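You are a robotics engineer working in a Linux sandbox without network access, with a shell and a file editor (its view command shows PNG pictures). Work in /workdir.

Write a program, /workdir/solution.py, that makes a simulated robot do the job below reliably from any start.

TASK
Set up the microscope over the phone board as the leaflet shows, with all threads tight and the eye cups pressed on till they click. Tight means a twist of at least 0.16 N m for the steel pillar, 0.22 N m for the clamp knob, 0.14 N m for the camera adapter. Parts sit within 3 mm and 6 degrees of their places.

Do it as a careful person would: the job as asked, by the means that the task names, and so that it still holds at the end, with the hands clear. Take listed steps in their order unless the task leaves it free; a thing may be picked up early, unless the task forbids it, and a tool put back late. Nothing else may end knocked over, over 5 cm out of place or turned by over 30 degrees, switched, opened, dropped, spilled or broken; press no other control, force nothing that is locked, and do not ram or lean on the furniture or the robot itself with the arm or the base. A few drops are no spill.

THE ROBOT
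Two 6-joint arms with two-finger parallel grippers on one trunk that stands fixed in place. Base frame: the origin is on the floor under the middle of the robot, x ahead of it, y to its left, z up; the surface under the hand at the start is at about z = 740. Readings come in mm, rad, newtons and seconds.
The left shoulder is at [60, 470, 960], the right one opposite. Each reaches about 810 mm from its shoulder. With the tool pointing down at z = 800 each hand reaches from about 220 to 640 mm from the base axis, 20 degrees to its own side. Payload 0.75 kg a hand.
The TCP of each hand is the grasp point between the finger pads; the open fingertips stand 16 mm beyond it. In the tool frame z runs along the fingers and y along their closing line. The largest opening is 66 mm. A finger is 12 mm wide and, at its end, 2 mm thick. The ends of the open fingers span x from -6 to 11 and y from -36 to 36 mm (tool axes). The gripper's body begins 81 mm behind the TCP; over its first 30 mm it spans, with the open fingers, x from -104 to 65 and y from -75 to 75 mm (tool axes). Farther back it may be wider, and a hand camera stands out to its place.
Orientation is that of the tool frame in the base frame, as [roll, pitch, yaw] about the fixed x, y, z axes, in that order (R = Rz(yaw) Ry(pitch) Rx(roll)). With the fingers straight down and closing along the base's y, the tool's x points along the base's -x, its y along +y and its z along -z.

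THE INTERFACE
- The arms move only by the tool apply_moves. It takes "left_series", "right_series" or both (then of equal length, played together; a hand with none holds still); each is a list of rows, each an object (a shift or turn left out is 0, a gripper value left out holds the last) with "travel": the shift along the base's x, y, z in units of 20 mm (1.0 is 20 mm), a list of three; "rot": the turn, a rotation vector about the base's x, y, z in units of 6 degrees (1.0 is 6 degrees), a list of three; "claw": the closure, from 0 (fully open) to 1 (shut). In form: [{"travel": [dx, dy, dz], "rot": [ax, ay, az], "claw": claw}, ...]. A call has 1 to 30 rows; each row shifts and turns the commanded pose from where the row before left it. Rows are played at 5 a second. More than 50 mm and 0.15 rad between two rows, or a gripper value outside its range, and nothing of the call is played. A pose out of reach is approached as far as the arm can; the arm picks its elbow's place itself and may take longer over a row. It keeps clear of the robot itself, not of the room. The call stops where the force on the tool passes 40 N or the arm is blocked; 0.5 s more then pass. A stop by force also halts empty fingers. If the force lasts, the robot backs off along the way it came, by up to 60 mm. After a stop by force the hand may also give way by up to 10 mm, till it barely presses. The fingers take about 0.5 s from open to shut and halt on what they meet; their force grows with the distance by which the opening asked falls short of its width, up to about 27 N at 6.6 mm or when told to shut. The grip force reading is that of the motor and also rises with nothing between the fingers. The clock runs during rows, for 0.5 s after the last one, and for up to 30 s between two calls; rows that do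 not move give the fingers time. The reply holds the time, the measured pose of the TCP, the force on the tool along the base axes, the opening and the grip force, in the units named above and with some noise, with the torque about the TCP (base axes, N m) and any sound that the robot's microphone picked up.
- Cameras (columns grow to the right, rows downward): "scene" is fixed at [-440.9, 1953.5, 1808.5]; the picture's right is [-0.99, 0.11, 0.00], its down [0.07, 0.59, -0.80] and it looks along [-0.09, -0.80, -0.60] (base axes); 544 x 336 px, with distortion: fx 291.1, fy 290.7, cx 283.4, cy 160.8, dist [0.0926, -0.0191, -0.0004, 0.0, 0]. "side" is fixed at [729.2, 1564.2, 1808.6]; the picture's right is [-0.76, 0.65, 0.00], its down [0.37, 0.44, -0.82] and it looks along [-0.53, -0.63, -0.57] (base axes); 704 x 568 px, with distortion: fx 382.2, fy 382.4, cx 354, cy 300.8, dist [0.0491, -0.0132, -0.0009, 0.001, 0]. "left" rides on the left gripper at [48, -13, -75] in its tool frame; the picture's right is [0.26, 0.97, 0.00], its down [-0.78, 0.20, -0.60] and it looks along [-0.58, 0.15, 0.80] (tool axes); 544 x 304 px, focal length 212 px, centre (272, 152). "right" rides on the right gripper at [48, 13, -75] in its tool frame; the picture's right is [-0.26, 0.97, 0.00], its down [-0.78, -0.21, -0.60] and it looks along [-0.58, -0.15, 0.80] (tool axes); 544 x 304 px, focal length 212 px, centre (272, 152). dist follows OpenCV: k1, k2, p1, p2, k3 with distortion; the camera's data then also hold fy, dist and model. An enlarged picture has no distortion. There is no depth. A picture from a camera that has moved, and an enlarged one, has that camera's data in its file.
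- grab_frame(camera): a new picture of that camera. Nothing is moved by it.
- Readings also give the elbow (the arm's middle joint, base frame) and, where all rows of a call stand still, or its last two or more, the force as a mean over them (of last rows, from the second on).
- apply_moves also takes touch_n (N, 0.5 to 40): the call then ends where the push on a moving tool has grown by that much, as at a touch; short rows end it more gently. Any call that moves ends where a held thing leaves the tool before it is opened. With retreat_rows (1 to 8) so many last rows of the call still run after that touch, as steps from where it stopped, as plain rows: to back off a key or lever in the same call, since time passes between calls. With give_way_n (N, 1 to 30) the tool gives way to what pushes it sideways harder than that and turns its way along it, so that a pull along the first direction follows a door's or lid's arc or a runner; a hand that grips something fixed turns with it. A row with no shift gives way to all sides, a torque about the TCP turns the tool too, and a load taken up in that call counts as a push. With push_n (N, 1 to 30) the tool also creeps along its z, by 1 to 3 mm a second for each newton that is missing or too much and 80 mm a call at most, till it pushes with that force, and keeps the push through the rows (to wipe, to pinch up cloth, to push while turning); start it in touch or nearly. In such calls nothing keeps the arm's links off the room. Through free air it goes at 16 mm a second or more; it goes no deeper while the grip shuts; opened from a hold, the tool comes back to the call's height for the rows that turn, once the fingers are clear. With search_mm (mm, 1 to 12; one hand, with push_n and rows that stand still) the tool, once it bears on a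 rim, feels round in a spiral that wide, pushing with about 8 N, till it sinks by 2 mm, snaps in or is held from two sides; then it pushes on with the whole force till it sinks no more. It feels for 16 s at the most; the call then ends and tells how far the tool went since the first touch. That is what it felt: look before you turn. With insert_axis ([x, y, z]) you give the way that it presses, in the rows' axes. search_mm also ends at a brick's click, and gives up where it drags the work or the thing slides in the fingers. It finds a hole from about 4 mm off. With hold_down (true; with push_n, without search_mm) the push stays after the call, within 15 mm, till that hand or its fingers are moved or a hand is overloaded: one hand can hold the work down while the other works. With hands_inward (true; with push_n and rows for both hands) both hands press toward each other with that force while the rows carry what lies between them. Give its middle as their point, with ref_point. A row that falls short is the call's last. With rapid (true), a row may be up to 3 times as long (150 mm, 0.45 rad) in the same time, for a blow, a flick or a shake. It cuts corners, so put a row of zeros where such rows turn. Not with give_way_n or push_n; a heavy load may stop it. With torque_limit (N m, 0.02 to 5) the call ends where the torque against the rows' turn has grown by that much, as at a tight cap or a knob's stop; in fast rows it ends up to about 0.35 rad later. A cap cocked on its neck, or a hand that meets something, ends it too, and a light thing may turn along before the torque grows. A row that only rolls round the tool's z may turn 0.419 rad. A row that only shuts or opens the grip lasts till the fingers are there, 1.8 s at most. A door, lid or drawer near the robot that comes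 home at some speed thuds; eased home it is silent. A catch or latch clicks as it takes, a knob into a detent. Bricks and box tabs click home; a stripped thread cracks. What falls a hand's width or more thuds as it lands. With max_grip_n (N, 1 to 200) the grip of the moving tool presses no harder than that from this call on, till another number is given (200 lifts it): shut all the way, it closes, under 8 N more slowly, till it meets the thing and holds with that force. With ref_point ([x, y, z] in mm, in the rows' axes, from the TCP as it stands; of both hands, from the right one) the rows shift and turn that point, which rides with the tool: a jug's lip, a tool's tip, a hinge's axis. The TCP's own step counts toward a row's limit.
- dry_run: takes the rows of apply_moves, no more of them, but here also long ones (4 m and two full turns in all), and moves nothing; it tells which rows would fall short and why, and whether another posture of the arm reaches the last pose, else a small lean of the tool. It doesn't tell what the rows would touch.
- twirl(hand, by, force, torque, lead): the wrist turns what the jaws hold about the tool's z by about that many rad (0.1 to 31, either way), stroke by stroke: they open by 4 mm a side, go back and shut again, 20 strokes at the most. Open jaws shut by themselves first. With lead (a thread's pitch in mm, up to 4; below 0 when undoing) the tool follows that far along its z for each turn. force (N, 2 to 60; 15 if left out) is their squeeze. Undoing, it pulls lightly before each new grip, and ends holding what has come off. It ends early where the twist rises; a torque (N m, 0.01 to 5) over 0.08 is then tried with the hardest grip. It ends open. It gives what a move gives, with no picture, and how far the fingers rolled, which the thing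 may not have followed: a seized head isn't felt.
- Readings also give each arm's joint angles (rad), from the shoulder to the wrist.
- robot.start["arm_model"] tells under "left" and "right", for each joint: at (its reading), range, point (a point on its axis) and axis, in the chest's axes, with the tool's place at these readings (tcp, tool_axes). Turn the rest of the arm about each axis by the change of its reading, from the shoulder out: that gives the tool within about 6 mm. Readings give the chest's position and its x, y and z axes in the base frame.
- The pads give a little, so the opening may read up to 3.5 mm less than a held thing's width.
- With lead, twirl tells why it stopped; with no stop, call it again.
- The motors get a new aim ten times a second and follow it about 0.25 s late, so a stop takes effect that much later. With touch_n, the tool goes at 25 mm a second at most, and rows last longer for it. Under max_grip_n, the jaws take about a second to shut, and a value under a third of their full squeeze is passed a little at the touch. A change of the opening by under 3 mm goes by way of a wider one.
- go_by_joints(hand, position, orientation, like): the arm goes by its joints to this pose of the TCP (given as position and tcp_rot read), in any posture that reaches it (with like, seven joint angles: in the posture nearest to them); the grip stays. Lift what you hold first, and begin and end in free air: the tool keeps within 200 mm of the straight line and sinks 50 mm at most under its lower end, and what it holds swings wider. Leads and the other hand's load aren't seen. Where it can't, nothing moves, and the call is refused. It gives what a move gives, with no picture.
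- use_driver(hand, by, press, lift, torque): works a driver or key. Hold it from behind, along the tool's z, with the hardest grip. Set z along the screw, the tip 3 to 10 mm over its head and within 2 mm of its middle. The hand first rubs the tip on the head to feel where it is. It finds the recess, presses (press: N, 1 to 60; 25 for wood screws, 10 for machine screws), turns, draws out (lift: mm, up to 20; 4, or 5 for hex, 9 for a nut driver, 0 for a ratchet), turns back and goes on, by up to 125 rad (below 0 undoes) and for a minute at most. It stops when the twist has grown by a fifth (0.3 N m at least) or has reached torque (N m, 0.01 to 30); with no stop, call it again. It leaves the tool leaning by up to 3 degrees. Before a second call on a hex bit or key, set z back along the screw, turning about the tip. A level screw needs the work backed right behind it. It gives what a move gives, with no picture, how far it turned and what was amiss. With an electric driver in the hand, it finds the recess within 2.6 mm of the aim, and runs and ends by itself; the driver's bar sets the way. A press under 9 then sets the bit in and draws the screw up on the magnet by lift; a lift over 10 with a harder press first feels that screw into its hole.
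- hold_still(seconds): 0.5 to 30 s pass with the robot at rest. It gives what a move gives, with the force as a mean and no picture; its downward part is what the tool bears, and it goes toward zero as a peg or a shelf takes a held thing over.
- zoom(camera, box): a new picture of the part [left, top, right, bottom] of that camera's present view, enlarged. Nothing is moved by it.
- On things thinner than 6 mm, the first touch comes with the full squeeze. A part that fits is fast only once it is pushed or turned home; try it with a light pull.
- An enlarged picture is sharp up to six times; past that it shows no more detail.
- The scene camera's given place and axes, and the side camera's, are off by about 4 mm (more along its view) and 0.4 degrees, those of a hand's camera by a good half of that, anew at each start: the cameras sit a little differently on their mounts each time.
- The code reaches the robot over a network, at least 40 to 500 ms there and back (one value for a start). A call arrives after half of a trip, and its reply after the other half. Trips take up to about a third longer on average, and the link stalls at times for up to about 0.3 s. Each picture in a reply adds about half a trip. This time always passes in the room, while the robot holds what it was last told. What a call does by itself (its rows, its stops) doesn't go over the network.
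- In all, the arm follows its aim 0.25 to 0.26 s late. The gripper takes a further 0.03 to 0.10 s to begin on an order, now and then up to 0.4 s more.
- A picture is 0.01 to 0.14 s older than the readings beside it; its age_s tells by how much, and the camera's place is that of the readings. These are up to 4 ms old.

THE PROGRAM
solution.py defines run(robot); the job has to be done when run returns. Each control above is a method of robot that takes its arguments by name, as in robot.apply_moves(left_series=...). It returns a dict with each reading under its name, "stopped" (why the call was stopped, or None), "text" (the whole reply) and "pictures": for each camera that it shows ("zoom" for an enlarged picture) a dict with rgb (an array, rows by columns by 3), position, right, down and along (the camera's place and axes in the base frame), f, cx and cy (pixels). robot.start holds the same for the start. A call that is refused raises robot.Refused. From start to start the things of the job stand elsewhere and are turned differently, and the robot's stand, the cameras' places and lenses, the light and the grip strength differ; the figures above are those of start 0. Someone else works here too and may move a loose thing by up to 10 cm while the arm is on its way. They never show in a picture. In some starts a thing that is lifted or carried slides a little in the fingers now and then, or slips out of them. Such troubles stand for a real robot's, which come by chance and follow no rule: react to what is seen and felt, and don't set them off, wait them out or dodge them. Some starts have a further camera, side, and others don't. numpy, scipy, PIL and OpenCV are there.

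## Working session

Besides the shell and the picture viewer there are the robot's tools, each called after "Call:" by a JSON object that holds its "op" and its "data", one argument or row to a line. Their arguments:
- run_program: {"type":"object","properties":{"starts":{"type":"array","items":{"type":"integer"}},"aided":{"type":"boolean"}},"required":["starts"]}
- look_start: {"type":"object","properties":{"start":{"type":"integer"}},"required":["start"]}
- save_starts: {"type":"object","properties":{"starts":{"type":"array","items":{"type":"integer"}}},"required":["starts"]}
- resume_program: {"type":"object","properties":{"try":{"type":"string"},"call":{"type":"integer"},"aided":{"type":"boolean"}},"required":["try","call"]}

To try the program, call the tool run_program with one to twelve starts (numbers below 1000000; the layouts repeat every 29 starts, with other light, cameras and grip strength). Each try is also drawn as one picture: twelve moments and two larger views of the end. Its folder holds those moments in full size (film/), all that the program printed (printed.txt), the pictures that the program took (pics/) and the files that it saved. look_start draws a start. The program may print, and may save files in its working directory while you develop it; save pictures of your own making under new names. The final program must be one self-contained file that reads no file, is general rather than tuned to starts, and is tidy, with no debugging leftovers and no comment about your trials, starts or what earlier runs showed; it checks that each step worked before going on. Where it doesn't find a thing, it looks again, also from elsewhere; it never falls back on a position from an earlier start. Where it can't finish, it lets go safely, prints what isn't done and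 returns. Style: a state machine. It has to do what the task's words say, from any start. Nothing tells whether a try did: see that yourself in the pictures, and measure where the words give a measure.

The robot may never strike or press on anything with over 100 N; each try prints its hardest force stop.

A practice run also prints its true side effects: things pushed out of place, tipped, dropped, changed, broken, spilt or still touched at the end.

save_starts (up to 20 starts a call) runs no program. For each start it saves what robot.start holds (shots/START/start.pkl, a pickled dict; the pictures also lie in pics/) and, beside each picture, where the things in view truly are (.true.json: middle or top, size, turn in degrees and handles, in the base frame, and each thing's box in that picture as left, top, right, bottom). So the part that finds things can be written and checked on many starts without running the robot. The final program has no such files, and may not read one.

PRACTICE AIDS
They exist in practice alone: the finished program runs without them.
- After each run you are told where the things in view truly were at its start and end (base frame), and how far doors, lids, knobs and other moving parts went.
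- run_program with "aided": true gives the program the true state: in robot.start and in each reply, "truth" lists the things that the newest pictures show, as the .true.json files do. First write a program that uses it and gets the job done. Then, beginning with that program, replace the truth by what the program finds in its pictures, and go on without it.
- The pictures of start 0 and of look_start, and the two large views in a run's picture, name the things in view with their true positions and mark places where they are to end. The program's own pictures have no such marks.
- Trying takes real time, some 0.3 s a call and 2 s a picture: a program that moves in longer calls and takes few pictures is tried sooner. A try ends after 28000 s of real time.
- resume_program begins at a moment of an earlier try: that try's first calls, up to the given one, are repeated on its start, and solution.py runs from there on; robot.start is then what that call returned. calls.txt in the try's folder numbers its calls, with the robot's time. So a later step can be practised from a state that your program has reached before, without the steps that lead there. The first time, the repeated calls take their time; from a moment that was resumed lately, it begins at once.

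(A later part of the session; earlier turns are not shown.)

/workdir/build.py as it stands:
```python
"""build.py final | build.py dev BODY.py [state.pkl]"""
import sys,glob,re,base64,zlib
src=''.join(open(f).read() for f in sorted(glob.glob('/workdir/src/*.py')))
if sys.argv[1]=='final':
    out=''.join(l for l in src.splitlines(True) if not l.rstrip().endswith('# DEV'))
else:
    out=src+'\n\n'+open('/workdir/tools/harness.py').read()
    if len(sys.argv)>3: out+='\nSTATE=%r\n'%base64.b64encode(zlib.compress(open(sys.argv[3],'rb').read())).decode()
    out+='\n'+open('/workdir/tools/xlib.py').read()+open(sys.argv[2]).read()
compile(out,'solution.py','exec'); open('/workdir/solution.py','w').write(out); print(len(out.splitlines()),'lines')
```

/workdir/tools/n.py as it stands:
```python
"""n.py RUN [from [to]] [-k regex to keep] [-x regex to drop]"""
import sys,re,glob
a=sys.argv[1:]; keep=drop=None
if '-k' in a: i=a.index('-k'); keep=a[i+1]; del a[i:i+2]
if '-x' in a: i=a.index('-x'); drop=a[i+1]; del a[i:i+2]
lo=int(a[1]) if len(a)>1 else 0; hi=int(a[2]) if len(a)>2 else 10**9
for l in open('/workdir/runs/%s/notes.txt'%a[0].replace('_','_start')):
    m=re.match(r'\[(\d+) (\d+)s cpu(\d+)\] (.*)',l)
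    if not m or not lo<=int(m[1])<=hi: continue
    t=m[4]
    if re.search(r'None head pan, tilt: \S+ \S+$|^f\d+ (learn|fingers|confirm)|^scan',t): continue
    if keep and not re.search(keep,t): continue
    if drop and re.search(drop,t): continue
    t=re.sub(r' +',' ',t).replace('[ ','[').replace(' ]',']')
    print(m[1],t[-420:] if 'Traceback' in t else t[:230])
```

```bash
cd /workdir && cat tools/ps.sh tools/new.sh tools/res.sh tools/body_r.py tools/body_f.py; cat tools/harness.py; ls runs | tail -30; (time bash tools/ps.sh) 2>&1 | tail -30
```

```text
cd /workdir; (python3 tools/plansim.py 'range(0,10)' > /tmp/p0.txt 2>&1 &  python3 tools/plansim.py 'range(10,20)' > /tmp/p1.txt 2>&1; wait); cat /tmp/p0.txt /tmp/p1.txt
#!/bin/bash
# new.sh 'lambda job: ...' [body]
python3 - "${1:-lambda j: False}" "${2:-/workdir/tools/body_r.py}" <<'PY'
import sys
open('/tmp/body.py','w').write(open(sys.argv[2]).read().replace('%STOP%',sys.argv[1]))
PY
cd /workdir; python3 build.py dev /tmp/body.py
#!/bin/bash
# res.sh RUN CALL 'lambda job: ...' [body]
f=$(ls -t /workdir/runs/$1/state_$(printf %04d $2)_*.pkl | head -1)
python3 - "$3" "${4:-/workdir/tools/body_r.py}" <<'PY'
import sys
open('/tmp/body.py','w').write(open(sys.argv[2]).read().replace('%STOP%',sys.argv[1]))
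PY
cd /workdir; echo $f; python3 build.py dev /tmp/body.py $f
STOP_AT = %STOP%
def main(robot):
    job=restore() if 'STATE' in globals() else Job(robot)
    for a in job.rig.arms:
        if a.name+'_position' in robot.start and 'STATE' in globals(): a.read(robot.start)
    while job.state:
        checkpoint(job, job.state)
        note("STATE", job.state, job.step and job.step.name)
        if STOP_AT(job): break
        job.advance()
STOP_AT = %STOP%
def main(robot):
    """drops each part once, at a random point of its carry"""
    job=restore() if 'STATE' in globals() else Job(robot)
    for a in job.rig.arms:
        if a.name+'_position' in robot.start and 'STATE' in globals(): a.read(robot.start)
    rng=np.random.default_rng(int(abs(robot.start['right_position'][0])*10)); dropped=set(); travel=Arm.travel
    def drop(arm,corners,opening=None):
        k=job.steps.index(job.step) if job.step else None
        if job.state=='hover' and arm.held and job.leg.target.seat is job.step.seat and k not in dropped and k in DROPS and not job.step.done:
            P=[]
            for a,b in zip([arm.goal]+corners,corners): P+=arm.timed((a,b),190)
            if len(P)>10:
                dropped.add(k); n=int(len(P)*rng.uniform(0.35,1.0))
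                arm.follow(P[:n-2]); claw=arm.claw
                try: arm.follow(P[n-2:n+1],arm.held.hold.width+14)
                except Blocked: pass
                arm.fingers(0); note('DROPPED',job.step.name,(arm.tool()@arm.held.T)[:3,3]); raise Blocked('test drop')
        travel(arm,corners,opening)
    Arm.travel=drop
    while job.state:
        checkpoint(job, job.state)
        note("STATE", job.state, job.step and job.step.name)
        if STOP_AT(job): break
        if job.state=='give_up' and not job.leg.arm.held:
            # skip a part that nothing else rides on
            k=job.steps.index(job.step); note('GAVE UP',job.step.name)
            if k in (1,2,3,7,11,14,15) :
                job.step.done=True; job.mishaps=0; job.planner.daring=0; job.shaken=False; job.state='plan'; continue
        job.advance()
DROPS=range(16)
# ---------------------------------------------------------------- development harness
import pickle, time, zlib, base64, io, traceback, hashlib
np.set_printoptions(precision=2, suppress=True, linewidth=200)
class Dev:
    robot = None; count = 0; t0 = time.process_time(); shots = 0; quiet = False; dir = ''; state = ''
def overlay(fit, text=''):
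    ims = []
    for pic in fit.pictures[:4]:
        im = (255 * (pic.rgb[..., ::-1] / 255.) ** 0.7).astype(np.uint8)
        for b in fit.bodies:
            x, px, n, w, _ = pic.outline(b, fit.solids)
            if len(x) == 0: continue
            pl, cl = pic.crossings(px, n, 3); hit = (cl * np.exp(-0.5 * (pl / 1.2) ** 2)).max(1)
            for p, h in zip(px, hit):
                cv2.circle(im, tuple(np.round(p * 16).astype(int).tolist()), 12, (0, 255, 0) if h > 0.35 else (0, 0, 255), -1, cv2.LINE_AA, 4)
        ims.append(im[::-1, ::-1].copy())
    im = np.vstack(ims); cv2.putText(im, text[:70], (3, 14), 0, 0.45, (0, 255, 255), 1)
    return im
def fmt(a):
    if isinstance(a, (float, np.floating)): return '%.2f' % a
    return str(a).replace('\n', ' ')
def note(*args, fit=None):
    text = ' '.join(fmt(a) for a in args)
    tag = ''
    if fit is not None and not Dev.quiet:
        Dev.shots += 1; tag = 'f%03d ' % Dev.shots
        cv2.imwrite(Dev.dir + 'f%03d.jpg' % Dev.shots, overlay(fit, tag + text), [cv2.IMWRITE_JPEG_QUALITY, 88])
    with open(Dev.dir + 'notes.txt', 'a') as f:
        f.write('[%d %.0fs cpu%.0f] %s%s\n' % (Dev.count, Dev.robot.time if Dev.robot else 0, time.process_time() - Dev.t0, tag, text))
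class Logged:
    def __init__(self, robot):
        self._r, self.Refused, self.start, self.time, self.truth = robot, robot.Refused, robot.start, 0, []
        Dev.robot = self; self._log('start', {}, robot.start)
    def _log(self, name, kw, r):
        if isinstance(r, dict):
            self.time = r.get('time_s', self.time); self.truth = r.get('truth', self.truth)
            r = dict(r); r['pictures'] = {k: {**p, 'rgb': hashlib.md5(np.ascontiguousarray(p['rgb'])).hexdigest()} for k, p in r.get('pictures', {}).items()}
        with open(Dev.dir + 'calls.pkl', 'ab') as f: pickle.dump((name, kw, r), f)
    def __getattr__(self, name):
        def call(**kw):
            Dev.count += 1
            try: r = getattr(self._r, name)(**kw)
            except self.Refused as e:
                self._log(name, kw, str(e)); note('REFUSED', name, str(e)[:200]); raise
            self._log(name, kw, r)
            known = ('stops so far', 'time_s', 'position', 'tcp_rot', 'force', 'moment', 'grip_width', 'joint angles', 'elbow', 'chest axes', 'joints allow', 'head pan')
            odd = [l for l in r['text'].split('\n') if not any(k in l.split(':')[0] for k in known)]
            if name not in ('zoom', 'grab_frame') and (odd or r['stopped']): note('REPLY', name, r['stopped'], ' | '.join(odd)[:400])
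            return r
        return call
class Packer(pickle.Pickler):
    def persistent_id(self, o):
        if isinstance(o, Logged): return 'robot'
        if isinstance(o, Shape):
            for k, s in SHAPES.items():
                if s is o: return 'shape:' + k
        if isinstance(o, Picture): return 'none'
        if isinstance(o, type) and globals().get(o.__name__) is o and o.__module__ == Dev.__module__: return 'class:' + o.__name__
class Unpacker(pickle.Unpickler):
    def persistent_load(self, k):
        if k == 'robot': return Dev.robot
        if k == 'none': return None
        return SHAPES[k[6:]] if k.startswith('shape:') else globals()[k[6:]]
def log_move(arm, way, load, push, rows):
    with open(Dev.dir + 'moves.pkl', 'ab') as f: pickle.dump(dict(n=Dev.count, arm=arm.name, goal=arm.goal, aim=arm.aim, q=arm.q, way=way, load=load, push=push, rows=rows, trim=arm.trim, state=Dev.state), f)
def save_survey(pictures):
    pickle.dump([dict(rgb=cv2.imencode('.png',p.rgb)[1],T=p.T,f=p.f,centre=p.centre,tint=p.tint,blockers=[b.T for b in p.blockers]) for p in pictures],open(Dev.dir+'survey%04d.pkl'%Dev.count,'wb'))
def checkpoint(state, tag):
    Dev.state = tag
    with open(Dev.dir + 'state_%04d_%s.pkl' % (Dev.count, tag.replace(' ', '_')), 'wb') as f: Packer(f).dump((Dev.count, state))
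def restore(data=None):
    Dev.count, state = Unpacker(io.BytesIO(data or zlib.decompress(base64.b64decode(STATE)))).load()
    for t in state.scene.things: t.weight = WEIGHTS.get(t.name, 0.3)
    for s in state.steps: s.fit = leaflet()[state.steps.index(s)].fit
    for a in state.rig.arms:
        if a.held: a.held.__dict__.setdefault('first', None)
    if state.leg:
        for p in (state.leg.source, state.leg.target): p.__dict__.setdefault('over', p.rise + 16); p.__dict__.setdefault('then', p)
    for k, v in (('shaken', False),): state.__dict__.setdefault(k, v)
    state.scene.trunk = Scene().trunk
    return state
def run(robot):
    try: main(Logged(robot))
    except Exception: note(traceback.format_exc()); print(traceback.format_exc()[-150:])
035_start5
036_start0
036_start10
036_start12
036_start13
036_start16
036_start2
036_start3
036_start5
037_start0
037_start1
037_start13
037_start3
037_start4
037_start5
037_start6
037_start7
038_start10
038_start11
038_start12
038_start14
038_start15
038_start16
038_start17
038_start19
038_start2
038_start3
038_start8
038_start9
039_start0
0 [518 -65] 24 96s mat:r12 boar:l0 boar:r12 lamp:r-58(7,4) lamp:r50 lamp:r110 lamp:l50 lamp:l50 pill:l33 pill:r45/94 coll:l45 coll:r45 arm:l22 arm:r42 wash:r42 knob:l0 knob:r45/84(1,6) head:r42 adap:r45/124 came:r35 eyep:r15 eyep:r0 cup:r0 cup:r0
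1 [ 455 -108] 21 22s *coll:r45 mat:l0 mat:r22 boar:l42(2,9) lamp:r50 lamp:r50 lamp:r-58 pill:l33 pill:r33/165 coll:r25 arm:l0 arm:r42 wash:r22 knob:r45/144 head:r32 adap:r15/205 came:r25 eyep:r0 eyep:r0 cup:r12 cup:r0
2 [520 -60] 22 35s mat:l0 mat:r12 boar:l0 boar:r12 lamp:r70(6,4) lamp:r50 lamp:r60 pill:r45/94 coll:l25 coll:r45 arm:l12 arm:r42 wash:r42 knob:l15 knob:r45/84(1,6) head:r32 adap:r45/124 came:r35 eyep:r15 eyep:r0 cup:r22 cup:r0
3 [515 -63] 24 30s *head:r12 mat:l0 mat:r12 boar:l42(2,10) lamp:r90 lamp:r50 lamp:r50 lamp:r70 pill:l77(16,0) pill:r45/105 coll:l0 coll:r35 arm:l22 arm:r42 wash:r42 knob:l0 knob:r45/84(1,6) head:r32 adap:r45/124 came:r35 eyep:r0 eyep:r0 cup:r0 cup:r0
4 [520 -70] 23 38s mat:l0 mat:r12 boar:r32(2,6) lamp:r-90(6,4) lamp:r50 lamp:r50 lamp:r60 pill:l33 pill:r45/100 coll:r45 arm:l12 arm:r42 wash:l0 wash:r42 knob:l0 knob:r45/84(1,6) head:r32 adap:r45/130 came:r35 eyep:r15 eyep:r0 cup:r0 cup:r12
5 [520 -63] 22 22s mat:r12 boar:r42(2,6) lamp:r-90 lamp:r50 lamp:r50 lamp:r60 pill:l33 pill:r45/94 coll:l0 coll:r45 arm:l32 arm:r42 wash:l0 wash:r42 knob:r45/84(2,6) head:r32 adap:r45/124 came:r35 eyep:r55 eyep:r0 cup:r0 cup:r12
6 [516 -98] 22 25s mat:r0 boar:l0 boar:r12 lamp:r90 lamp:r50 lamp:r50 lamp:r-90 lamp:r60 pill:l33 pill:r39/109 coll:r35 arm:l22 arm:r42 wash:r32 knob:r45/109 head:r32 adap:r45/144 came:r35 eyep:r35 eyep:r0 cup:r12 cup:r0
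7 [520 -66] 22 12s *coll:r45(9,2) mat:l0 mat:r12 boar:l0 boar:r12 lamp:r70 lamp:r50 lamp:r60 pill:l33 pill:r45/94 coll:r45 arm:l12 arm:r42 wash:r42 knob:r45/84(1,6) head:r32 adap:r45/124 came:r35 eyep:r25 eyep:r0 cup:r0 cup:r0
8 [ 470 -135] 21 14s *eyep:r35 mat:r0 boar:l0 boar:r0 lamp:r50 lamp:r50 lamp:r60 pill:l52 pill:r33/165 coll:r25 arm:l0 arm:r22 wash:r22 knob:r45/149 head:r12 adap:r35/189 came:r15 eyep:r15 eyep:r0 cup:r-25 cup:r0
9 [ 462 -107] 23 36s mat:l42(3,6) boar:l0 boar:r0 lamp:r90 lamp:r50 lamp:r50 lamp:r110 lamp:r50 pill:l33 pill:r33/154 coll:l55 arm:r12 arm:r32 wash:r22 knob:l0 knob:r45/144 head:r22 adap:r15/189 came:r25 eyep:r15 eyep:r0 cup:r12 cup:r0
10 [500 -80] 22 16s mat:l0 mat:r0 boar:l0 boar:r0 lamp:r50 lamp:r50 lamp:r-58 pill:r39/115 coll:l0 coll:r35 arm:l0 arm:r42 FAIL(brass washer [618 -63] src inf tgt 1) knob:l0 knob:r45/105 head:r32 adap:r45/144 came:r35 eyep:r25 eyep:r0 cup:r22 cup:r12
11 [474 -58] 20 14s mat:l-25(3,6) boar:l-25(3,8) lamp:r50 lamp:r50 lamp:r60 pill:l33 pill:r39/119 coll:l55 arm:l12 arm:r42 wash:l32 wash:r32 knob:r45/109 head:r32 adap:r45/149 came:r35 eyep:r15 eyep:r0 cup:r12 cup:r0
12 [505 -72] 20 18s mat:r42 boar:l42(2,10) lamp:r-50(6,5) lamp:r50 lamp:r60 pill:l39 pill:r45/115 coll:l55 arm:l0 arm:r42 wash:r32(6,2) knob:l25 knob:r45/100 head:r32 adap:r45/134 came:r35 eyep:r15 eyep:r0 cup:r0 cup:r0
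13 [518 -65] 22 36s *coll:r48(12,1) mat:r32 boar:l0 boar:r12 lamp:r70 lamp:r50 lamp:r60(6,1) pill:r45/94 coll:r45 arm:l0 arm:r42 wash:l0 wash:r42 knob:l0 knob:r45/84(1,6) head:r32 adap:r45/124 came:r35 eyep:r0 eyep:r0 cup:r0 cup:r0
14 [ 466 -165] 20 20s mat:r0 boar:l0 boar:r0 lamp:r60 lamp:r50 lamp:r50 pill:r33/185 coll:r25 arm:l0 arm:r22 wash:l22 wash:r12 knob:r45/165 head:r12 adap:r15/234 came:r15 eyep:r0 eyep:r0 cup:r0 cup:r0
15 [518 -65] 24 21s mat:l0 mat:r12 boar:l0 boar:r12 lamp:r50 lamp:r50 lamp:r60 pill:l33 pill:r45/94 coll:l0 coll:r35 arm:l22 arm:r42 wash:l42 wash:r42 knob:l15 knob:r45/84(1,6) head:r32 adap:r45/124 came:r35 eyep:r0 eyep:r0 cup:r32 cup:r0
16 [467 -65] 18 16s mat:r0 boar:l32(2,8) lamp:r50 lamp:r50 lamp:r60 pill:r39/130 coll:l55 arm:l0 arm:r42 wash:r32 knob:r45/119 head:r22 adap:r45/160 came:r25 eyep:r15 eyep:r0 cup:r12 cup:r0
17 [518 -65] 21 20s mat:r32 boar:l0 boar:r12 lamp:r70 lamp:r50 lamp:r50 pill:l45 pill:r45/94 coll:r35 arm:l0 arm:r42 wash:r42 knob:l0 knob:r45/84(1,6) head:r32 adap:r45/124 came:r35 eyep:r15 eyep:r0 cup:r0 cup:r0
18 [ 467 -116] 21 31s mat:r12 boar:r-12 lamp:r-50 lamp:r-55 lamp:r60 pill:r33/154 coll:l0 coll:r35 arm:l0 arm:r42 wash:l12 wash:r22 knob:l0 knob:r35/140 head:r22 adap:r15/194 came:r25 eyep:r15 eyep:r0 cup:r12 cup:r0
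19 [516 -75] 22 21s mat:l0 mat:r12 boar:l0 boar:r12 lamp:r50 lamp:r50 lamp:r90 lamp:r60 pill:l33 pill:r45/105 coll:r35 arm:l42 arm:r42 wash:r32(6,2) knob:r45/94 head:r32 adap:r35/119 came:r35 eyep:r0 eyep:r0 cup:r22 cup:r0

real	5m30.547s
user	9m19.533s
sys	0m3.922s
```

```bash
cd /workdir && ls runs/038_start3/state_* | sed 's/.*state_//' | tr '\n' ' ' | cut -c1-900; echo; python3 tools/n.py 038_3 195 215 -x 'found|confirm|suspect' | cut -c1-200 | head -30; for r in 9 19 16; do ls runs/038_start$r/state_*recover* | sed 's/.*state_//' | tr '\n' ' '; echo; done
```

```text
0000_find_base.pkl 0007_calibrate.pkl 0061_survey.pkl 0104_clear.pkl 0104_take.pkl 0115_hover.pkl 0118_put.pkl 0120_release.pkl 0123_clear.pkl 0123_plan.pkl 0123_take.pkl 0135_hover.pkl 0138_put.pkl 0140_release.pkl 0143_plan.pkl 0143_take.pkl 0158_hover.pkl 0161_put.pkl 0168_release.pkl 0170_check.pkl 0171_plan.pkl 0171_take.pkl 0183_hover.pkl 0186_put.pkl 0188_release.pkl 0191_plan.pkl 0191_take.pkl 0205_hover.pkl 0206_recover.pkl 0208_inspect.pkl 0217_plan.pkl 0217_take.pkl 0228_recover.pkl 0230_inspect.pkl 0236_plan.pkl 0236_take.pkl 0248_recover.pkl 0251_hover.pkl 0254_recover.pkl 0257_hover.pkl 0260_recover.pkl 0264_hover.pkl 0265_recover.pkl 0267_seek.pkl 0296_clear.pkl 0296_plan.pkl 0296_take.pkl 0299_recover.pkl 0300_seek.pkl 0328_clear.pkl 0328_plan.pkl 0328_take.pkl 0331_give_up.pkl 0332_finish.pkl 

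196 f061 table phone board 0.93 [0.64 1.35 1.17 0.4 0.1 0.37]
199 crept 0.26 [0.74 -0.44 2.01] 2.30 [-3.6 -9.2 4.8]
201 crept 0.26 [0.84 -1.04 0.61] 1.71 [-2.9 -7.8 3.5]
203 close 24.90 26 32.90
204 lifted lag [0.57 1.97 1.84 -0.73 2.65 2.62] [4.1 7.7 -2.9]
205 f062 hand phone board 1 0 0.95 [0.12 -0.82 0.7 -0.68 -0.02 -0.73] open 24.90
205 STATE hover phone board
205 sights [48.84 33.81 38.29 47.79 20.9 0. 50.82 0. 62.82]
206 REPLY apply_moves stopped in row 15 (right hand): the held thing left the tool; the commanded pose is now the measured one stopped in row 15 (right hand): the held thing left the tool; the command
206 TROUBLE hover the right arm was stopped: stopped in row 15 (right hand): the held thing left the tool; the commanded pose is now the measured one
206 STATE recover phone board
208 STATE inspect phone board
211 f063 stand base 0.87 0.84 of 205 arm [-0.11 0.11 0.23 0.03 0.04 0.01] play [0.08 0.07 0.02 0. 0.01 0.11] swivel []
211 f064 stand base 0.87 0.85 of 205 arm [-0.12 0.09 0.21 0.03 0.03 0.] play [-0. -0. 0.01 0. 0. 0.] swivel []
214 f065 stand phone board 0.44 0.75 of 116 arm [-0.28 0.23 1.23 0.01 0.14 0.05] play [2.17 -0.34 2.41 0.5 1.06 -2.35] swivel []
0175_recover.pkl 0255_recover.pkl 0375_recover.pkl 0393_recover.pkl 
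0294_recover.pkl 
0452_recover.pkl 0545_recover.pkl 0634_recover.pkl 
```

```bash
cd /workdir && cat src/40_arm.py src/50_scene.py
```

```text
# --------------------------------------------------------------------------
# One arm: kinematics, the errors of its readings, and joint-level moves
# --------------------------------------------------------------------------

UPPER_ARM, FOREARM, HAND = np.array([59.55, 0, 300.0]), 300.0, 199.74
LOWEST = np.array([-3.0, -1.7, 0.48, -2.95, 0.14, -2.98])
HIGHEST = np.array([3.0, 1.235, 2.75, 2.95, 1.95, 2.98])
FRICTION, LOAD_FRICTION = np.array([4.9, 4.9, 6.9, 3.3, 1.8, 4.2]) / 1000, np.array([0, 0.41, 0, 0, 0, 0])
SOFTNESS = np.array([20.0, 3.3, 3.3, 18.0, 15.0, 60.0]) / 1000
STRENGTH, EASY, HARD = 0.043, 0.965, 0.985
JOINT_AXES = (2, 1, 1, 2, 1, 2)
LINKS = np.array([EYE, EYE, pose(p=UPPER_ARM), shift(0, 0, FOREARM), EYE, EYE, shift(0, 0, HAND)])
LEVERS = np.array([600.0, 600.0, 450.0, 150.0, 220.0, 90.0])
CAMERA, FRAME = np.array([47.7, -12.6, -75.0]), np.array([544.0, 304.0])


class Trouble(Exception):
    """A step did not go as planned; it may be tried again."""


class Blocked(Trouble):
    """A move was stopped on its way."""


def link_frames(q):
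    """Frames of the six joints and of the tool, seen from the shoulder (q may hold many postures)."""
    steps = np.tile(LINKS, q.shape[:-1] + (1, 1, 1))
    cos, sin = np.cos(q), np.sin(q)
    for k, axis in enumerate(JOINT_AXES):
        i, j = (axis + 1) % 3, (axis + 2) % 3
        steps[..., k, i, i] = steps[..., k, j, j] = cos[..., k]
        steps[..., k, j, i], steps[..., k, i, j] = sin[..., k], -sin[..., k]
    return list(itertools.accumulate((steps[..., k, :, :] for k in range(7)), np.matmul))


def jacobian(q):
    frames = link_frames(q)
    axes = np.array([T[:3, k] for T, k in zip(frames, JOINT_AXES)])
    levers = frames[6][:3, 3] - np.array([T[:3, 3] for T in frames[:6]])
    return np.vstack([np.cross(axes, levers).T, axes.T])


def joint_solution(T):
    """Joints for one or many tool poses seen from the shoulder, with the wrist bent forward."""
    wrist = T[..., :3, 3] - HAND * T[..., :3, 2]
    x, y, z = wrist[..., 0], wrist[..., 1], wrist[..., 2]
    upper, lean = norm(UPPER_ARM), np.arctan2(UPPER_ARM[0], UPPER_ARM[2])
    elbow = np.arccos(np.clip((x * x + y * y + z * z - upper ** 2 - FOREARM ** 2) / (2 * upper * FOREARM), -1, 1))
    q = np.zeros(T.shape[:-2] + (6,))
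    q[..., 0], q[..., 2] = np.arctan2(y, x), elbow + lean
    q[..., 1] = (np.arctan2(np.hypot(x, y), z) - lean
                 - np.arctan2(FOREARM * np.sin(elbow), upper + FOREARM * np.cos(elbow)))
    M = np.swapaxes(link_frames(q)[2][..., :3, :3], -1, -2) @ T[..., :3, :3]
    q[..., 3] = np.arctan2(M[..., 1, 2], M[..., 0, 2])
    q[..., 4] = np.arccos(np.clip(M[..., 2, 2], -1, 1))
    q[..., 5] = np.arctan2(M[..., 2, 1], -M[..., 2, 0])
    return q


def leeway(q):
    """How far each posture is from the nearest joint limit or singular pose, in rad."""
    return (np.minimum(q - LOWEST, HIGHEST - q) * (1, 3, 1, 1, 1, 1)).min(-1)


def sag(q):
    """How far the arm's own weight turns each joint beyond its aim."""
    frames = link_frames(q)
    upper, fore = np.sin(q[..., 1] + 0.196), np.sin(q[..., 1] + q[..., 2])
    hand = (frames[6][..., :3, 2] * frames[0][..., :3, 0]).sum(-1)
    elbow, none = 0.0098 * fore + 0.0012 * hand, 0 * hand
    return np.stack([none, 0.017 * upper + elbow, elbow, none, 0.002 * hand, none], -1)


def strain(q, weight):
    """The share of its strength that the shoulder needs to raise the arm with this load in the hand."""
    reach = np.linalg.norm(link_frames(q)[6][..., :2, 3], axis=-1)
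    return (sag(q)[..., 1] + SOFTNESS[1] * weight * reach / 1000) / STRENGTH


class Arm:
    def __init__(self, rig, name, side):
        self.rig, self.name = rig, name
        self.shoulder = np.array([60.0, 470.0 * side, 960.0])
        self.signs = np.array([-side, 1, 1, -side, 1, -side])
        self.errors = np.zeros(15)
        self.read(rig.robot.start)
        first = rig.robot.start["pictures"][name]
        self.given_mount = pose((inv(self.read_tool) @ camera_pose(first))[:3, :3], CAMERA * (1, side, 1))
        self.given_shift = (camera_pose(first) - self.read_tool @ self.given_mount)[:3, 3]
        self.tint = Picture(first, camera_pose(first), finger_bodies(inv(self.mount()), self.opening)).table_tint()
        self.aim = self.goal = self.q
        self.trim = np.zeros(6)
        self.claw, self.held, self.parked = OPEN, None, False
        self.home = self.solve(shift(300, 430 * side, 1080) @ turn_y(np.pi))

    def read(self, reply):
        self.read_tool = pose(Rotation.from_euler("xyz", reply[self.name + "_tcp_rot"]).as_matrix(),
                              reply[self.name + "_position"])
        self.q = joint_solution(pose(p=-self.shoulder) @ self.read_tool)
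        self.opening, self.grip = reply[self.name + "_grip_width"], reply[self.name + "_grip_force"]
        self.force = np.array(reply.get(self.name + "_mean force", reply[self.name + "_wrist_force"]))
        self.moment = np.array(reply[self.name + "_moment"])

    @property
    def load(self):
        return self.held.weight if self.held else 0.0

    def tool(self, q=None, errors=None):
        """The tool's true pose at these joint readings."""
        errors = self.errors if errors is None else errors
        return pose(p=self.shoulder + errors[6:9]) @ link_frames((self.q if q is None else q) + errors[:6])[6]

    def mount(self, errors=None):
        return self.given_mount @ nudge((self.errors if errors is None else errors)[9:])

    def solve(self, T):
        """Joint readings at which the tool is truly at T."""
        return wrap(joint_solution(pose(p=-self.shoulder - self.errors[6:9]) @ T) - self.errors[:6])

    def balls(self, postures, opening, load=None):
        """For each posture, balls (x, y, z, radius) that fill the hand, its load and the forearm."""
        frames = link_frames(postures + self.errors[:6])
        finger = FINGER_BALLS + (0, opening / 2, 0, 0)
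        hand = [finger, finger * (1, -1, 1, 1), PALM_BALLS, np.r_[apply(self.given_mount, (0, 0, -10)), 21]]
        hand = np.vstack(hand + ([] if load is None else [load]))
        groups = [(frames[6], hand), (frames[2], FOREARM_BALLS)]
        middles = [b[:, :3] @ np.swapaxes(T[:, :3, :3], 1, 2) + T[:, None, :3, 3] for T, b in groups]
        radii = np.r_[hand[:, 3], FOREARM_BALLS[:, 3]]
        return np.concatenate(middles, 1) + self.shoulder + self.errors[6:9], radii

    def camera(self, q=None):
        return self.tool(q) @ self.mount()

    def line(self, A, B, step=8.0):
        """Joints along the straight way from A to B, or None where there is no such way."""
        change = offset(A, B)
        count = int(max(norm(change[:3]) / step, norm(change[3:]) / 0.05)) + 2
        path = self.solve(np.array([between(A, B, t) for t in np.linspace(0, 1, count)]))
        return path if leeway(path).min() > -0.06 and abs(np.diff(path, axis=0)).max() < 0.5 else None

    @staticmethod
    def timed(path, speed):
        """One posture for each row along the path, easing in and out (speed in mm/s)."""
        dense = np.vstack([path[0]] + [np.linspace(a, b, int(abs(b - a).max() / 0.04) + 2)[1:]
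                                       for a, b in zip(path, path[1:])])
        tools = link_frames(dense)[6]
        turns = Rotation.from_matrix(tools[1:, :3, :3] @ np.swapaxes(tools[:-1, :3, :3], 1, 2)).magnitude()
        rows = np.max([np.linalg.norm(np.diff(tools[:, :3, 3], axis=0), axis=1) / min(speed / 5, 38),
                       turns / min(speed / 500, 0.115), abs(np.diff(dense, axis=0)).max(1) / 0.2], axis=0) + 1e-9
        marks = np.r_[0, np.cumsum(rows)]
        count = int(marks[-1] + 1) + (2 if marks[-1] > 1.5 else 0)
        pace = np.minimum(np.minimum(np.arange(count) + 1, count - np.arange(count)) * 0.34, 1)
        times = np.cumsum(pace) / pace.sum() * marks[-1]
        return list(np.array([np.interp(times, marks, column) for column in dense.T]).T)

    def give(self, q, force, at):
        """How far a force (N, base axes) at a point of the tool frame turns each joint."""
        lever = link_frames(q)[6][:3, :3] @ at
        return SOFTNESS * (jacobian(q).T @ np.r_[force, np.cross(lever, force)]) / 1000

    def follow(self, postures, opening=None, push=None):
        """Plays one posture a row. Each joint is aimed off by its sag and, while it has to move, by its
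        friction; `push` is a force that the held part is to press with."""
        self.claw = self.claw if opening is None else opening
        load = -self.load * UP, apply(self.held.T, self.held.thing.shape.middle) if self.held else np.zeros(3)
        rest, aims = self.q, [self.aim]
        for q in postures:
            way, bend = np.sign(q - rest) * (abs(q - rest) * LEVERS > 0.4), sag(q) + self.give(q, *load)
            rest, friction, pressing = np.where(way, q, rest), FRICTION + LOAD_FRICTION * abs(bend), 0
            if push is not None:
                pressing = self.give(q, push, self.held.T[:3, 3])
                way = np.where(abs(pressing) > friction / 4, np.sign(pressing), way)
            aims.append(rest - bend + friction * way + pressing + self.trim)
        rows = self.rows(link_frames(np.array(aims))[6])
        for first in range(0, len(rows), 30):
            reply = self.rig.call("apply_moves", **{self.name + "_series": rows[first:first + 30]})
            if reply["stopped"] or any("reach" in key for key in reply):
                self.goal, self.aim = self.q, self.q - sag(self.q) - self.give(self.q, *load)
                raise Blocked(f"the {self.name} arm was stopped: {reply['stopped']}")
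        self.goal, self.aim = postures[-1], aims[-1]
        log_move(self, way, load, push, len(rows))  # DEV

    def rows(self, tools):
        """The rows that lead through these commanded poses."""
        rows, claw = [], float(np.clip(1 - self.claw / OPEN, 0, 1))
        for before, after in zip(tools, tools[1:]):
            travel, turn = (after - before)[:3, 3] / 20, rotvec(after[:3, :3] @ before[:3, :3].T) / (6 * DEG)
            parts = int(max(norm(travel) / 2.4, norm(turn) / 1.38)) + 1
            rows += parts * [{"travel": (travel / parts).tolist(), "rot": (turn / parts).tolist(), "claw": claw}]
        return rows

    def fingers(self, *openings):
        """Works the fingers while the arm stays where it is."""
        for opening in openings:
            self.follow([self.q], opening)

    def travel(self, corners, opening=None):
        postures, self.trim = [], np.zeros(6)
        for a, b in zip([self.goal] + corners, corners):
            heavy = b[1] < a[1] and strain(np.linspace(a, b, 9), self.load).max() > 0.92
            postures += self.timed((a, b), 60 if heavy else 190)
        self.follow(postures, opening)

    def slide(self, T, speed, push=None):
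        path = self.line(self.tool(self.goal), T)
        if path is None:
            raise Trouble(f"the {self.name} arm cannot go straight on")
        self.follow(self.timed(path, speed), push=push)

    def miss(self):
        """How far the fingers are off their goal."""
        change = offset(self.tool(self.goal), self.tool())
        return norm(change[:3]) + 40 * norm(change[3:])

    def reach(self, T, limit, speed=60.0):
        """Goes straight to a tool pose in free air, and aims at it again till the miss is under the
        limit, which grows with each try."""
        self.slide(T, speed)
        if self.miss() > 10:
            raise Blocked(f"something is in the {self.name} hand's way")
        for k in range(7):
            if self.miss() < limit * (1 + k / 4):
                break
            self.correct(0.25)
            self.follow([self.goal])

    def correct(self, share):
        self.trim = np.clip(self.trim + share * (self.goal - self.q), -0.008, 0.008)

    def sync(self):
        """Rows are relative, so the robot's command drifts off the aim; its own joint move brings it back."""
        T = pose(p=self.shoulder) @ link_frames(self.aim)[6]
        with contextlib.suppress(Trouble):
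            self.rig.call("go_by_joints", hand=self.name, position=T[:3, 3].tolist(),
                          orientation=Rotation.from_matrix(T[:3, :3]).as_euler("xyz").tolist(),
                          like=np.insert(self.aim * self.signs, 2, 0).tolist())
        log_move(self, None, None, None, 0)  # DEV

    def snap(self, points=None, box=None):
        """A picture of this hand's camera, enlarged round the given points or to a box of pixels."""
        if points is not None:
            local = apply(inv(self.camera()), points)
            pixels = self.rig.lens * local[:, :2] / np.maximum(local[:, 2:], 10) + FRAME / 2
            low, high = np.clip(pixels.min(0), 0, FRAME), np.clip(pixels.max(0), 0, FRAME)
            half = FRAME / 2 * np.clip(((high - low) / FRAME).max(), 0.2, 1)
            middle = np.clip((low + high) / 2, half, FRAME - half)
            box = np.r_[middle - half, middle + half].tolist()
        if box is None:
            data = self.rig.call("grab_frame", camera=self.name)["pictures"][self.name]
        else:
            data = self.rig.call("zoom", camera=self.name, box=box)["pictures"]["zoom"]
        q = joint_solution(pose(p=-self.shoulder - self.given_shift) @ camera_pose(data) @ inv(self.given_mount))
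        picture = Picture(data, self.camera(q), finger_bodies(inv(self.mount()), self.opening), self.tint)
        picture.q, picture.tool = q, self.tool(q)
        return picture


def camera_pose(data):
    u, _, v = np.linalg.svd(np.array([data["right"], data["down"], data["along"]], float).T)
    return pose(u @ v, data["position"])


class Rig:
    """The robot with its two arms and its latest readings."""

    def __init__(self, robot):
        self.robot, self.lens, self.clicks = robot, robot.start["pictures"]["right"]["f"], 0
        self.right, self.left = Arm(self, "right", -1), Arm(self, "left", 1)
        self.arms = [self.right, self.left]

    def blank(self, T, blockers, rows=304):
        """A picture without content, for telling what a hand's camera would show."""
        return Picture({"rgb": np.zeros((rows, 544, 3), np.uint8), "f": self.lens, "cx": 272, "cy": 152}, T, blockers)

    def call(self, tool, **arguments):
        try:
            reply = getattr(self.robot, tool)(**arguments)
        except self.robot.Refused as reason:
            raise Trouble(f"{tool} was refused: {reason}") from None
        for arm in self.arms:
            if arm.name + "_position" in reply:
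                arm.read(reply)
        self.clicks += "snap" in reply["text"] or "click" in reply["text"]
        return reply


# --------------------------------------------------------------------------
# The scene: what stands where, and ways through it
# --------------------------------------------------------------------------

class Thing(Body):
    """A part of the kit or another known thing. Once mounted, it has the pose `seat` on its `host`."""

    def __init__(self, name, T):
        super().__init__(SHAPES[name], T)
        self.name, self.weight, self.host, self.seat = name, WEIGHTS.get(name, 0.3), None, None
        self.turned, self.twists = 0.0, []

    def bottom(self):
        return apply(self.T, self.shape.skin[:, :3])[:, 2].min()

    def chain(self):
        return [self] + (self.host.chain() if self.host else [])


def block(low, high, T=EYE):
    """A space that the arms keep out of."""
    return Body(Shape(1e4).box(low, high, GREY).done(), T)


class Scene:
    FAR = 50.0

    def __init__(self):
        self.base, self.things, self.blocks = None, [], []
        self.trunk = block((-300, -570, 0), (188, 570, 840))
        for y in (470, -470):
            self.trunk.shape.lathe([(116, 840, 945, GREY)], shift(60, y, 0))
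        self.random = np.random.default_rng(1)

    def named(self, name):
        return [thing for thing in self.things if thing.name == name]

    def mount(self, thing, host, seat):
        thing.host, thing.seat = host, seat
        for each in sorted(self.things, key=lambda t: len(t.chain())):
            if each.host:
                each.T = each.host.T @ each.seat

    def stand(self):
        """The base and all that is mounted on it, hosts first."""
        return sorted((t for t in self.things if t.chain()[-1] is self.base), key=lambda t: len(t.chain()))

    def follow(self, thing, change):
        """Lets a part of the stand take as much of a small change as its seat allows."""
        slides = thing.name in ("base", "stage mat", "phone board", "brass washer")
        step = nudge(change * (slides, slides, 0, 0, 0, thing.name not in ROUND))
        thing.T = thing.T @ step
        self.mount(thing, thing.host, thing.host and thing.seat @ step)

    def slide(self, change, point, share):
        """Moves the base over the table by a share of what a change of pose does at a point."""
        moved = pose(p=point + share * (apply(change, point) - point) * (1, 1, 0))
        moved = moved @ turn_z(share * heading(change)) @ pose(p=-point)
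        self.base.T = moved @ self.base.T
        self.mount(self.base, None, None)

    def obstacles(self, *without):
        return [self.trunk] + self.blocks + [t for t in self.things if not any(t is w for w in without)]

    def gaps(self, middles, radii, bodies):
        """The least distance of each row of balls to the table and to each of the bodies."""
        radii = np.broadcast_to(radii, middles.shape[:-1])
        gaps = [(middles[..., 2] - radii).min(-1) - TABLE]
        low, high = middles.min((0, 1)) - radii.max() - self.FAR, middles.max((0, 1)) + radii.max() + self.FAR
        for body in bodies:
            if norm(body.middle - np.clip(body.middle, low, high)) < body.shape.size:
                near = ((middles - body.middle) ** 2).sum(-1) < (body.shape.size + radii + self.FAR) ** 2
                gap = np.full(radii.shape, self.FAR)
                gap[near] = body.shape.distance(apply(inv(body.T), middles[near])) - radii[near]
                gaps.append(gap.min(-1))
        return np.minimum(gaps, self.FAR)

    def clearance(self, arm, postures, opening):
        """For each posture, the free space round the arm and what it holds."""
        middles, radii = arm.balls(postures, opening, arm.held and arm.held.balls())
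        return self.gaps(middles, radii, self.obstacles(arm.held and arm.held.thing)).min(0)

    def room(self, arm, postures, opening):
        """Like clearance, but the end of the shoulder's strength counts as an obstacle too."""
        spare = np.maximum(600 * (1 - strain(postures, arm.load)), 1)
        return np.minimum(self.clearance(arm, postures, opening), spare)

    def route(self, arm, target, opening=None, margin=22.0):
        """Corners of a free way in joint space from where the arm is to the target."""
        start, opening = arm.goal, max(arm.opening, opening or 0)
        ends = np.array([start, target])
        tight = self.room(arm, ends, opening) - 1.5
        if tight[1] < -8:
            raise Trouble(f"there is no room for the {arm.name} arm where it is to go")

        def length(a, b):
            return np.linalg.norm((a - b) * LEVERS, axis=-1)

        def free(a, b):
            way = np.linspace(a, b, int(length(a, b) / 12) + 2)
            away = length(way[:, None], ends)
            need = np.maximum(tight + growth * away, np.minimum(tight + 0.2 * away, -4)).min(1).clip(max=margin)
            return all((self.room(arm, way[part], opening) > need[part]).all()
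                       for part in (slice(2, None, 6), slice(None)) if len(way[part]))

        def near(q, reach):
            steps = self.random.normal(size=(14, 6)) * (0.4, 0.4, 0.5, 0.5, 0.5, 0.5) + (0, -0.7, 0, 0, 0, 0)
            exits = arm.solve(np.array([arm.tool(q) @ shift(0, 0, -250 * reach), shift(0, 0, 250 * reach) @ arm.tool(q)]))
            options = np.vstack([exits[abs(exits - q).max(1) < 1], q + reach * steps])
            return [v for v in np.clip(options, LOWEST + 0.1, HIGHEST - 0.1) if free(q, v)]

        for growth in (0.12, 0.05, 0.01):
            if free(start, target):
                return [target]
            firsts, lasts, tried = [start], [target], {(0, 0)}
            for reach in (0.15, 0.3, 0.5, 0.8, 0.4, 1.1):
                firsts, lasts = firsts + near(start, reach), lasts + near(target, reach)
                pairs = sorted(set(itertools.product(range(len(firsts)), range(len(lasts)))) - tried,
                               key=lambda p: (length(start, firsts[p[0]]) + length(firsts[p[0]], lasts[p[1]])
                                              + length(lasts[p[1]], target)))
                for i, j in pairs[::max(1, len(pairs) // 40)]:
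                    tried.add((i, j))
                    if free(firsts[i], lasts[j]):
                        return [firsts[i]] * (i > 0) + [lasts[j]] * (j > 0) + [target]
        raise Trouble(f"there is no free way for the {arm.name} arm")

    def go(self, arm, target, opening=None):
        """Takes the arm to a posture, once the other one is out of the way."""
        for other in arm.rig.arms:
            if other is not arm:
                self.park(other)
        arm.parked = False
        arm.travel(self.route(arm, target, opening), opening)
        arm.sync()

    def park(self, arm):
        if not arm.parked:
            arm.travel(self.route(arm, arm.home))
            arm.sync()
            arm.parked = True

    def viewpoints(self, arm, point, near, far, opening, slant=50 * DEG, above=8 * DEG, margin=22.0):
        """Free postures from which the hand's camera has the point a little above its picture's middle."""
        count, draw = 4000, self.random.uniform
        angles = np.c_[draw(-np.pi, np.pi, count), np.pi - slant * np.sqrt(draw(0, 1, count)), draw(-np.pi, np.pi, count)]
        cameras = np.tile(EYE, (count, 1, 1))
        cameras[:, :3, :3] = Rotation.from_euler("ZYZ", angles).as_matrix()
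        cameras[:, :3, 3] = point - cameras[:, :3, 2] * draw(near, far, (count, 1))
        postures = arm.solve(cameras @ turn_x(-above) @ inv(arm.mount()))
        postures = postures[(leeway(postures) > 0.2) & (abs(postures[:, 3]) < 1.9) & (postures[:, 4] < 1.7)][:400]
        return postures[self.room(arm, postures, opening) > margin] if len(postures) else postures
```

```bash
cd /workdir && bash tools/res.sh 038_start3 206 'lambda j: j.steps[1].done and j.state=="take"'
```

```text
/workdir/runs/038_start3/state_0206_recover.pkl
3115 lines
```

Call:
{"op": "resume_program", "data": {
  "try": "038_start3",
  "call": 206,
  "aided": true
}}

```text
start 3: the program ran to its end; ended at 524 s after 91 calls; force stops 0; side effects: none; picture: runs/040_start3/film.png
truly, at the start (base frame, mm): stage mat middle [386.0, 94.0, 745.0], turned 137.0 degrees; phone board middle [457.0, 281.0, 754.0], turned -74.0 degrees; red collar middle [441.0, 192.0, 752.0], turned -9.0 degrees; focus arm middle [624.0, 142.0, 760.0], turned -62.0 degrees; brass washer middle [675.0, -191.0, 742.0], turned -155.0 degrees; microscope head middle [570.0, -244.0, 804.0], turned 90.0 degrees; eyepiece middle [364.0, -3.0, 765.0], turned 153.0 degrees; eyepiece middle [523.0, -511.0, 765.0], turned -171.0 degrees; blue camera middle [394.0, -269.0, 767.0], turned -99.0 degrees; spot lamp middle [302.0, -79.0, 748.0], turned -72.0 degrees; spot lamp middle [311.0, -356.0, 748.0], turned -44.0 degrees; steel pillar middle [686.0, 3.0, 826.0], turned -51.0 degrees; clamp knob middle [355.0, 336.0, 751.0], turned 81.0 degrees; eye cup middle [442.0, -437.0, 748.0], turned 0.0 degrees; eye cup middle [303.0, 5.0, 748.0], turned -85.0 degrees; camera adapter middle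 [466.0, -223.0, 757.0], turned 6.0 degrees
truly, at the end (base frame, mm): stage mat middle [504.0, -65.0, 763.0], turned -90.0 degrees; phone board middle [504.0, -65.0, 768.0], turned -90.0 degrees; red collar middle [441.0, 192.0, 752.0], turned -9.0 degrees; focus arm middle [624.0, 142.0, 760.0], turned -62.0 degrees; microscope head middle [499.0, -345.0, 804.0], turned 180.0 degrees; eyepiece middle [364.0, -3.0, 765.0], turned 153.0 degrees; eyepiece middle [523.0, -511.0, 765.0], turned -171.0 degrees; blue camera middle [394.0, -269.0, 767.0], turned -99.0 degrees; spot lamp middle [302.0, -79.0, 748.0], turned -72.0 degrees; steel pillar middle [686.0, 3.0, 826.0], turned -51.0 degrees; clamp knob middle [355.0, 336.0, 751.0], turned 81.0 degrees; eye cup middle [442.0, -437.0, 748.0], turned 0.0 degrees; eye cup middle [370.0, 47.0, 748.0], turned -87.0 degrees; camera adapter middle [466.0, -223.0, 757.0], turned 6.0 degrees; microscope base middle [518.0, -65.0, 757.0], turned -90.0 degrees; leaflet middle [831.0, -54.0, 873.0], turned -90.0 degrees
```

```bash
cd /workdir && python3 tools/n.py 040_3 -x 'found|confirm|suspect|hand |scan' | cut -c1-220 | head -70
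```

```text
206 STATE recover phone board
208 STATE seek phone board
211 f001 stand base 0.87 0.84 of 214 arm [-0.08 0.31 0.66 0.11 0.02 0.01] play [-0.2 0.09 0.04 0.01 0. 0.13] swivel []
211 f002 stand base 0.87 0.84 of 214 arm [-0.05 0.29 0.66 0.11 0.01 0.] play [-0.01 0. 0.04 0.01 0. 0.] swivel []
223 SUSPECTS [(array([503.28, -80.38, 768.74]), np.float64(0.94))] [([505.0, -80.0, 768.0], -93.0, 179, [766.0, 771.0])]
232 IDENTIFIED [(array([503.57, -79.6 , 769.22]), array([0. , -0.02, -1.]), np.float64(0.93))] [([505.0, -80.0, 768.0], -93.0, 179, [766.0, 771.0])]
232 STATE plan phone board
232 STATE clear phone board
232 STATE plan phone board
232 plan phone board left tilt 132 hold 32 total 27.91 pick 4.90 put 4.61 stop 173 [371.35 -146.02 767.58]
232 STATE take phone board
237 f030 table phone board 0.96 [0.3 -0.83 -0.26 -0.27 -0.07 0.36]
240 crept 0.94 [0.19 0.91 0.91] 1.52 [-5.7 6.4 3.2]
242 close 24.80 26 32.90
243 lifted lag [-0.52 0.11 -1.49 -3.54 0.26 -2.27] [6.8 -5.4 -2.5]
244 STATE hover phone board
244 sights [0 0 0 0 0 0 0 0 0]
248 STATE put phone board
250 STATE release phone board
252 STATE seek phone board
255 f033 stand base 0.88 0.88 of 182 arm [0.22 0.04 0.57 -0.02 -0.07 0.02] play [0.33 0.55 0.03 -0. -0. -0.01] swivel []
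255 f034 stand base 0.88 0.88 of 182 arm [0.18 -0.04 0.58 -0.03 -0.06 0.] play [0.01 0.01 0.03 -0. -0. -0.] swivel []
264 SUSPECTS [(array([357.24, -138.92, 742.26]), np.float64(0.92))] [([358.0, -139.0, 742.0], -31.0, 0, [740.0, 745.0])]
275 IDENTIFIED [(array([356.15, -137.9 , 751.35]), array([0.1 , -0.31, 0.95]), np.float64(0.76))] [([358.0, -139.0, 742.0], -31.0, 0, [740.0, 745.0])]
275 STATE plan phone board
275 STATE clear phone board
275 STATE plan phone board
275 plan phone board right tilt 12 hold 4 total 5.49 pick 1.14 put 4.13 stop 0 [501.91 -63.49 766.]
275 STATE take phone board
278 f055 table phone board 0.92 [-1.22 1.8 -5.26 14.9 7. -2.42]
282 crept 1.33 [0.47 -0.57 0.38] 0.91 [1.1 -0.6 1.7]
284 close 24.70 26 33.60
285 lifted lag [0.9 -2.1 1.79 1.24 -2.55 6.26] [-1. -0.7 -2.2]
286 STATE hover phone board
286 sights [48.82 33.99 0. 45.39 20.2 0. 46.94 0. 63.56]
289 f058 stand stage mat 0.88 0.89 of 84 arm [0.1 -0.6 1.49 0.07 -0. -0.17] play [-0.01 -0.14 0.01 -0. -0.01 0.02] swivel []
289 STATE put phone board
292 try 0 [0. 0.] [-0.74 -0.45 2.32]
294 f060 stand stage mat 0.89 0.88 of 100 arm [-0.4 -0.34 1.11 0.09 0.01 -0.06] play [0.19 0.12 0. -0.03 0. 0.11] swivel []
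294  lay [0.59 0.15 -0.19] 1.51 [-2.5 -1.1 1.9]
294 STATE release phone board
296 STATE check phone board
297 f061 stand phone board 0.85 0.89 of 132 arm [0.25 -0.13 1. 0.19 0.01 0.13] play [0.58 0.09 0.11 -0.67 -0.44 -0.33] swivel []
297 CHECK phone board [0.58 0.09 0.11 -0.67 -0.44 -0.33] [([504.0, -65.0, 768.0], -90.0, 0, [766.0, 771.0])]
297 STATE plan phone board
297 plan spot lamp left tilt -58 hold 52 total 24.74 pick 7.85 put 4.76 stop 62 [501.59 1.24 758.7]
297 STATE take spot lamp
```

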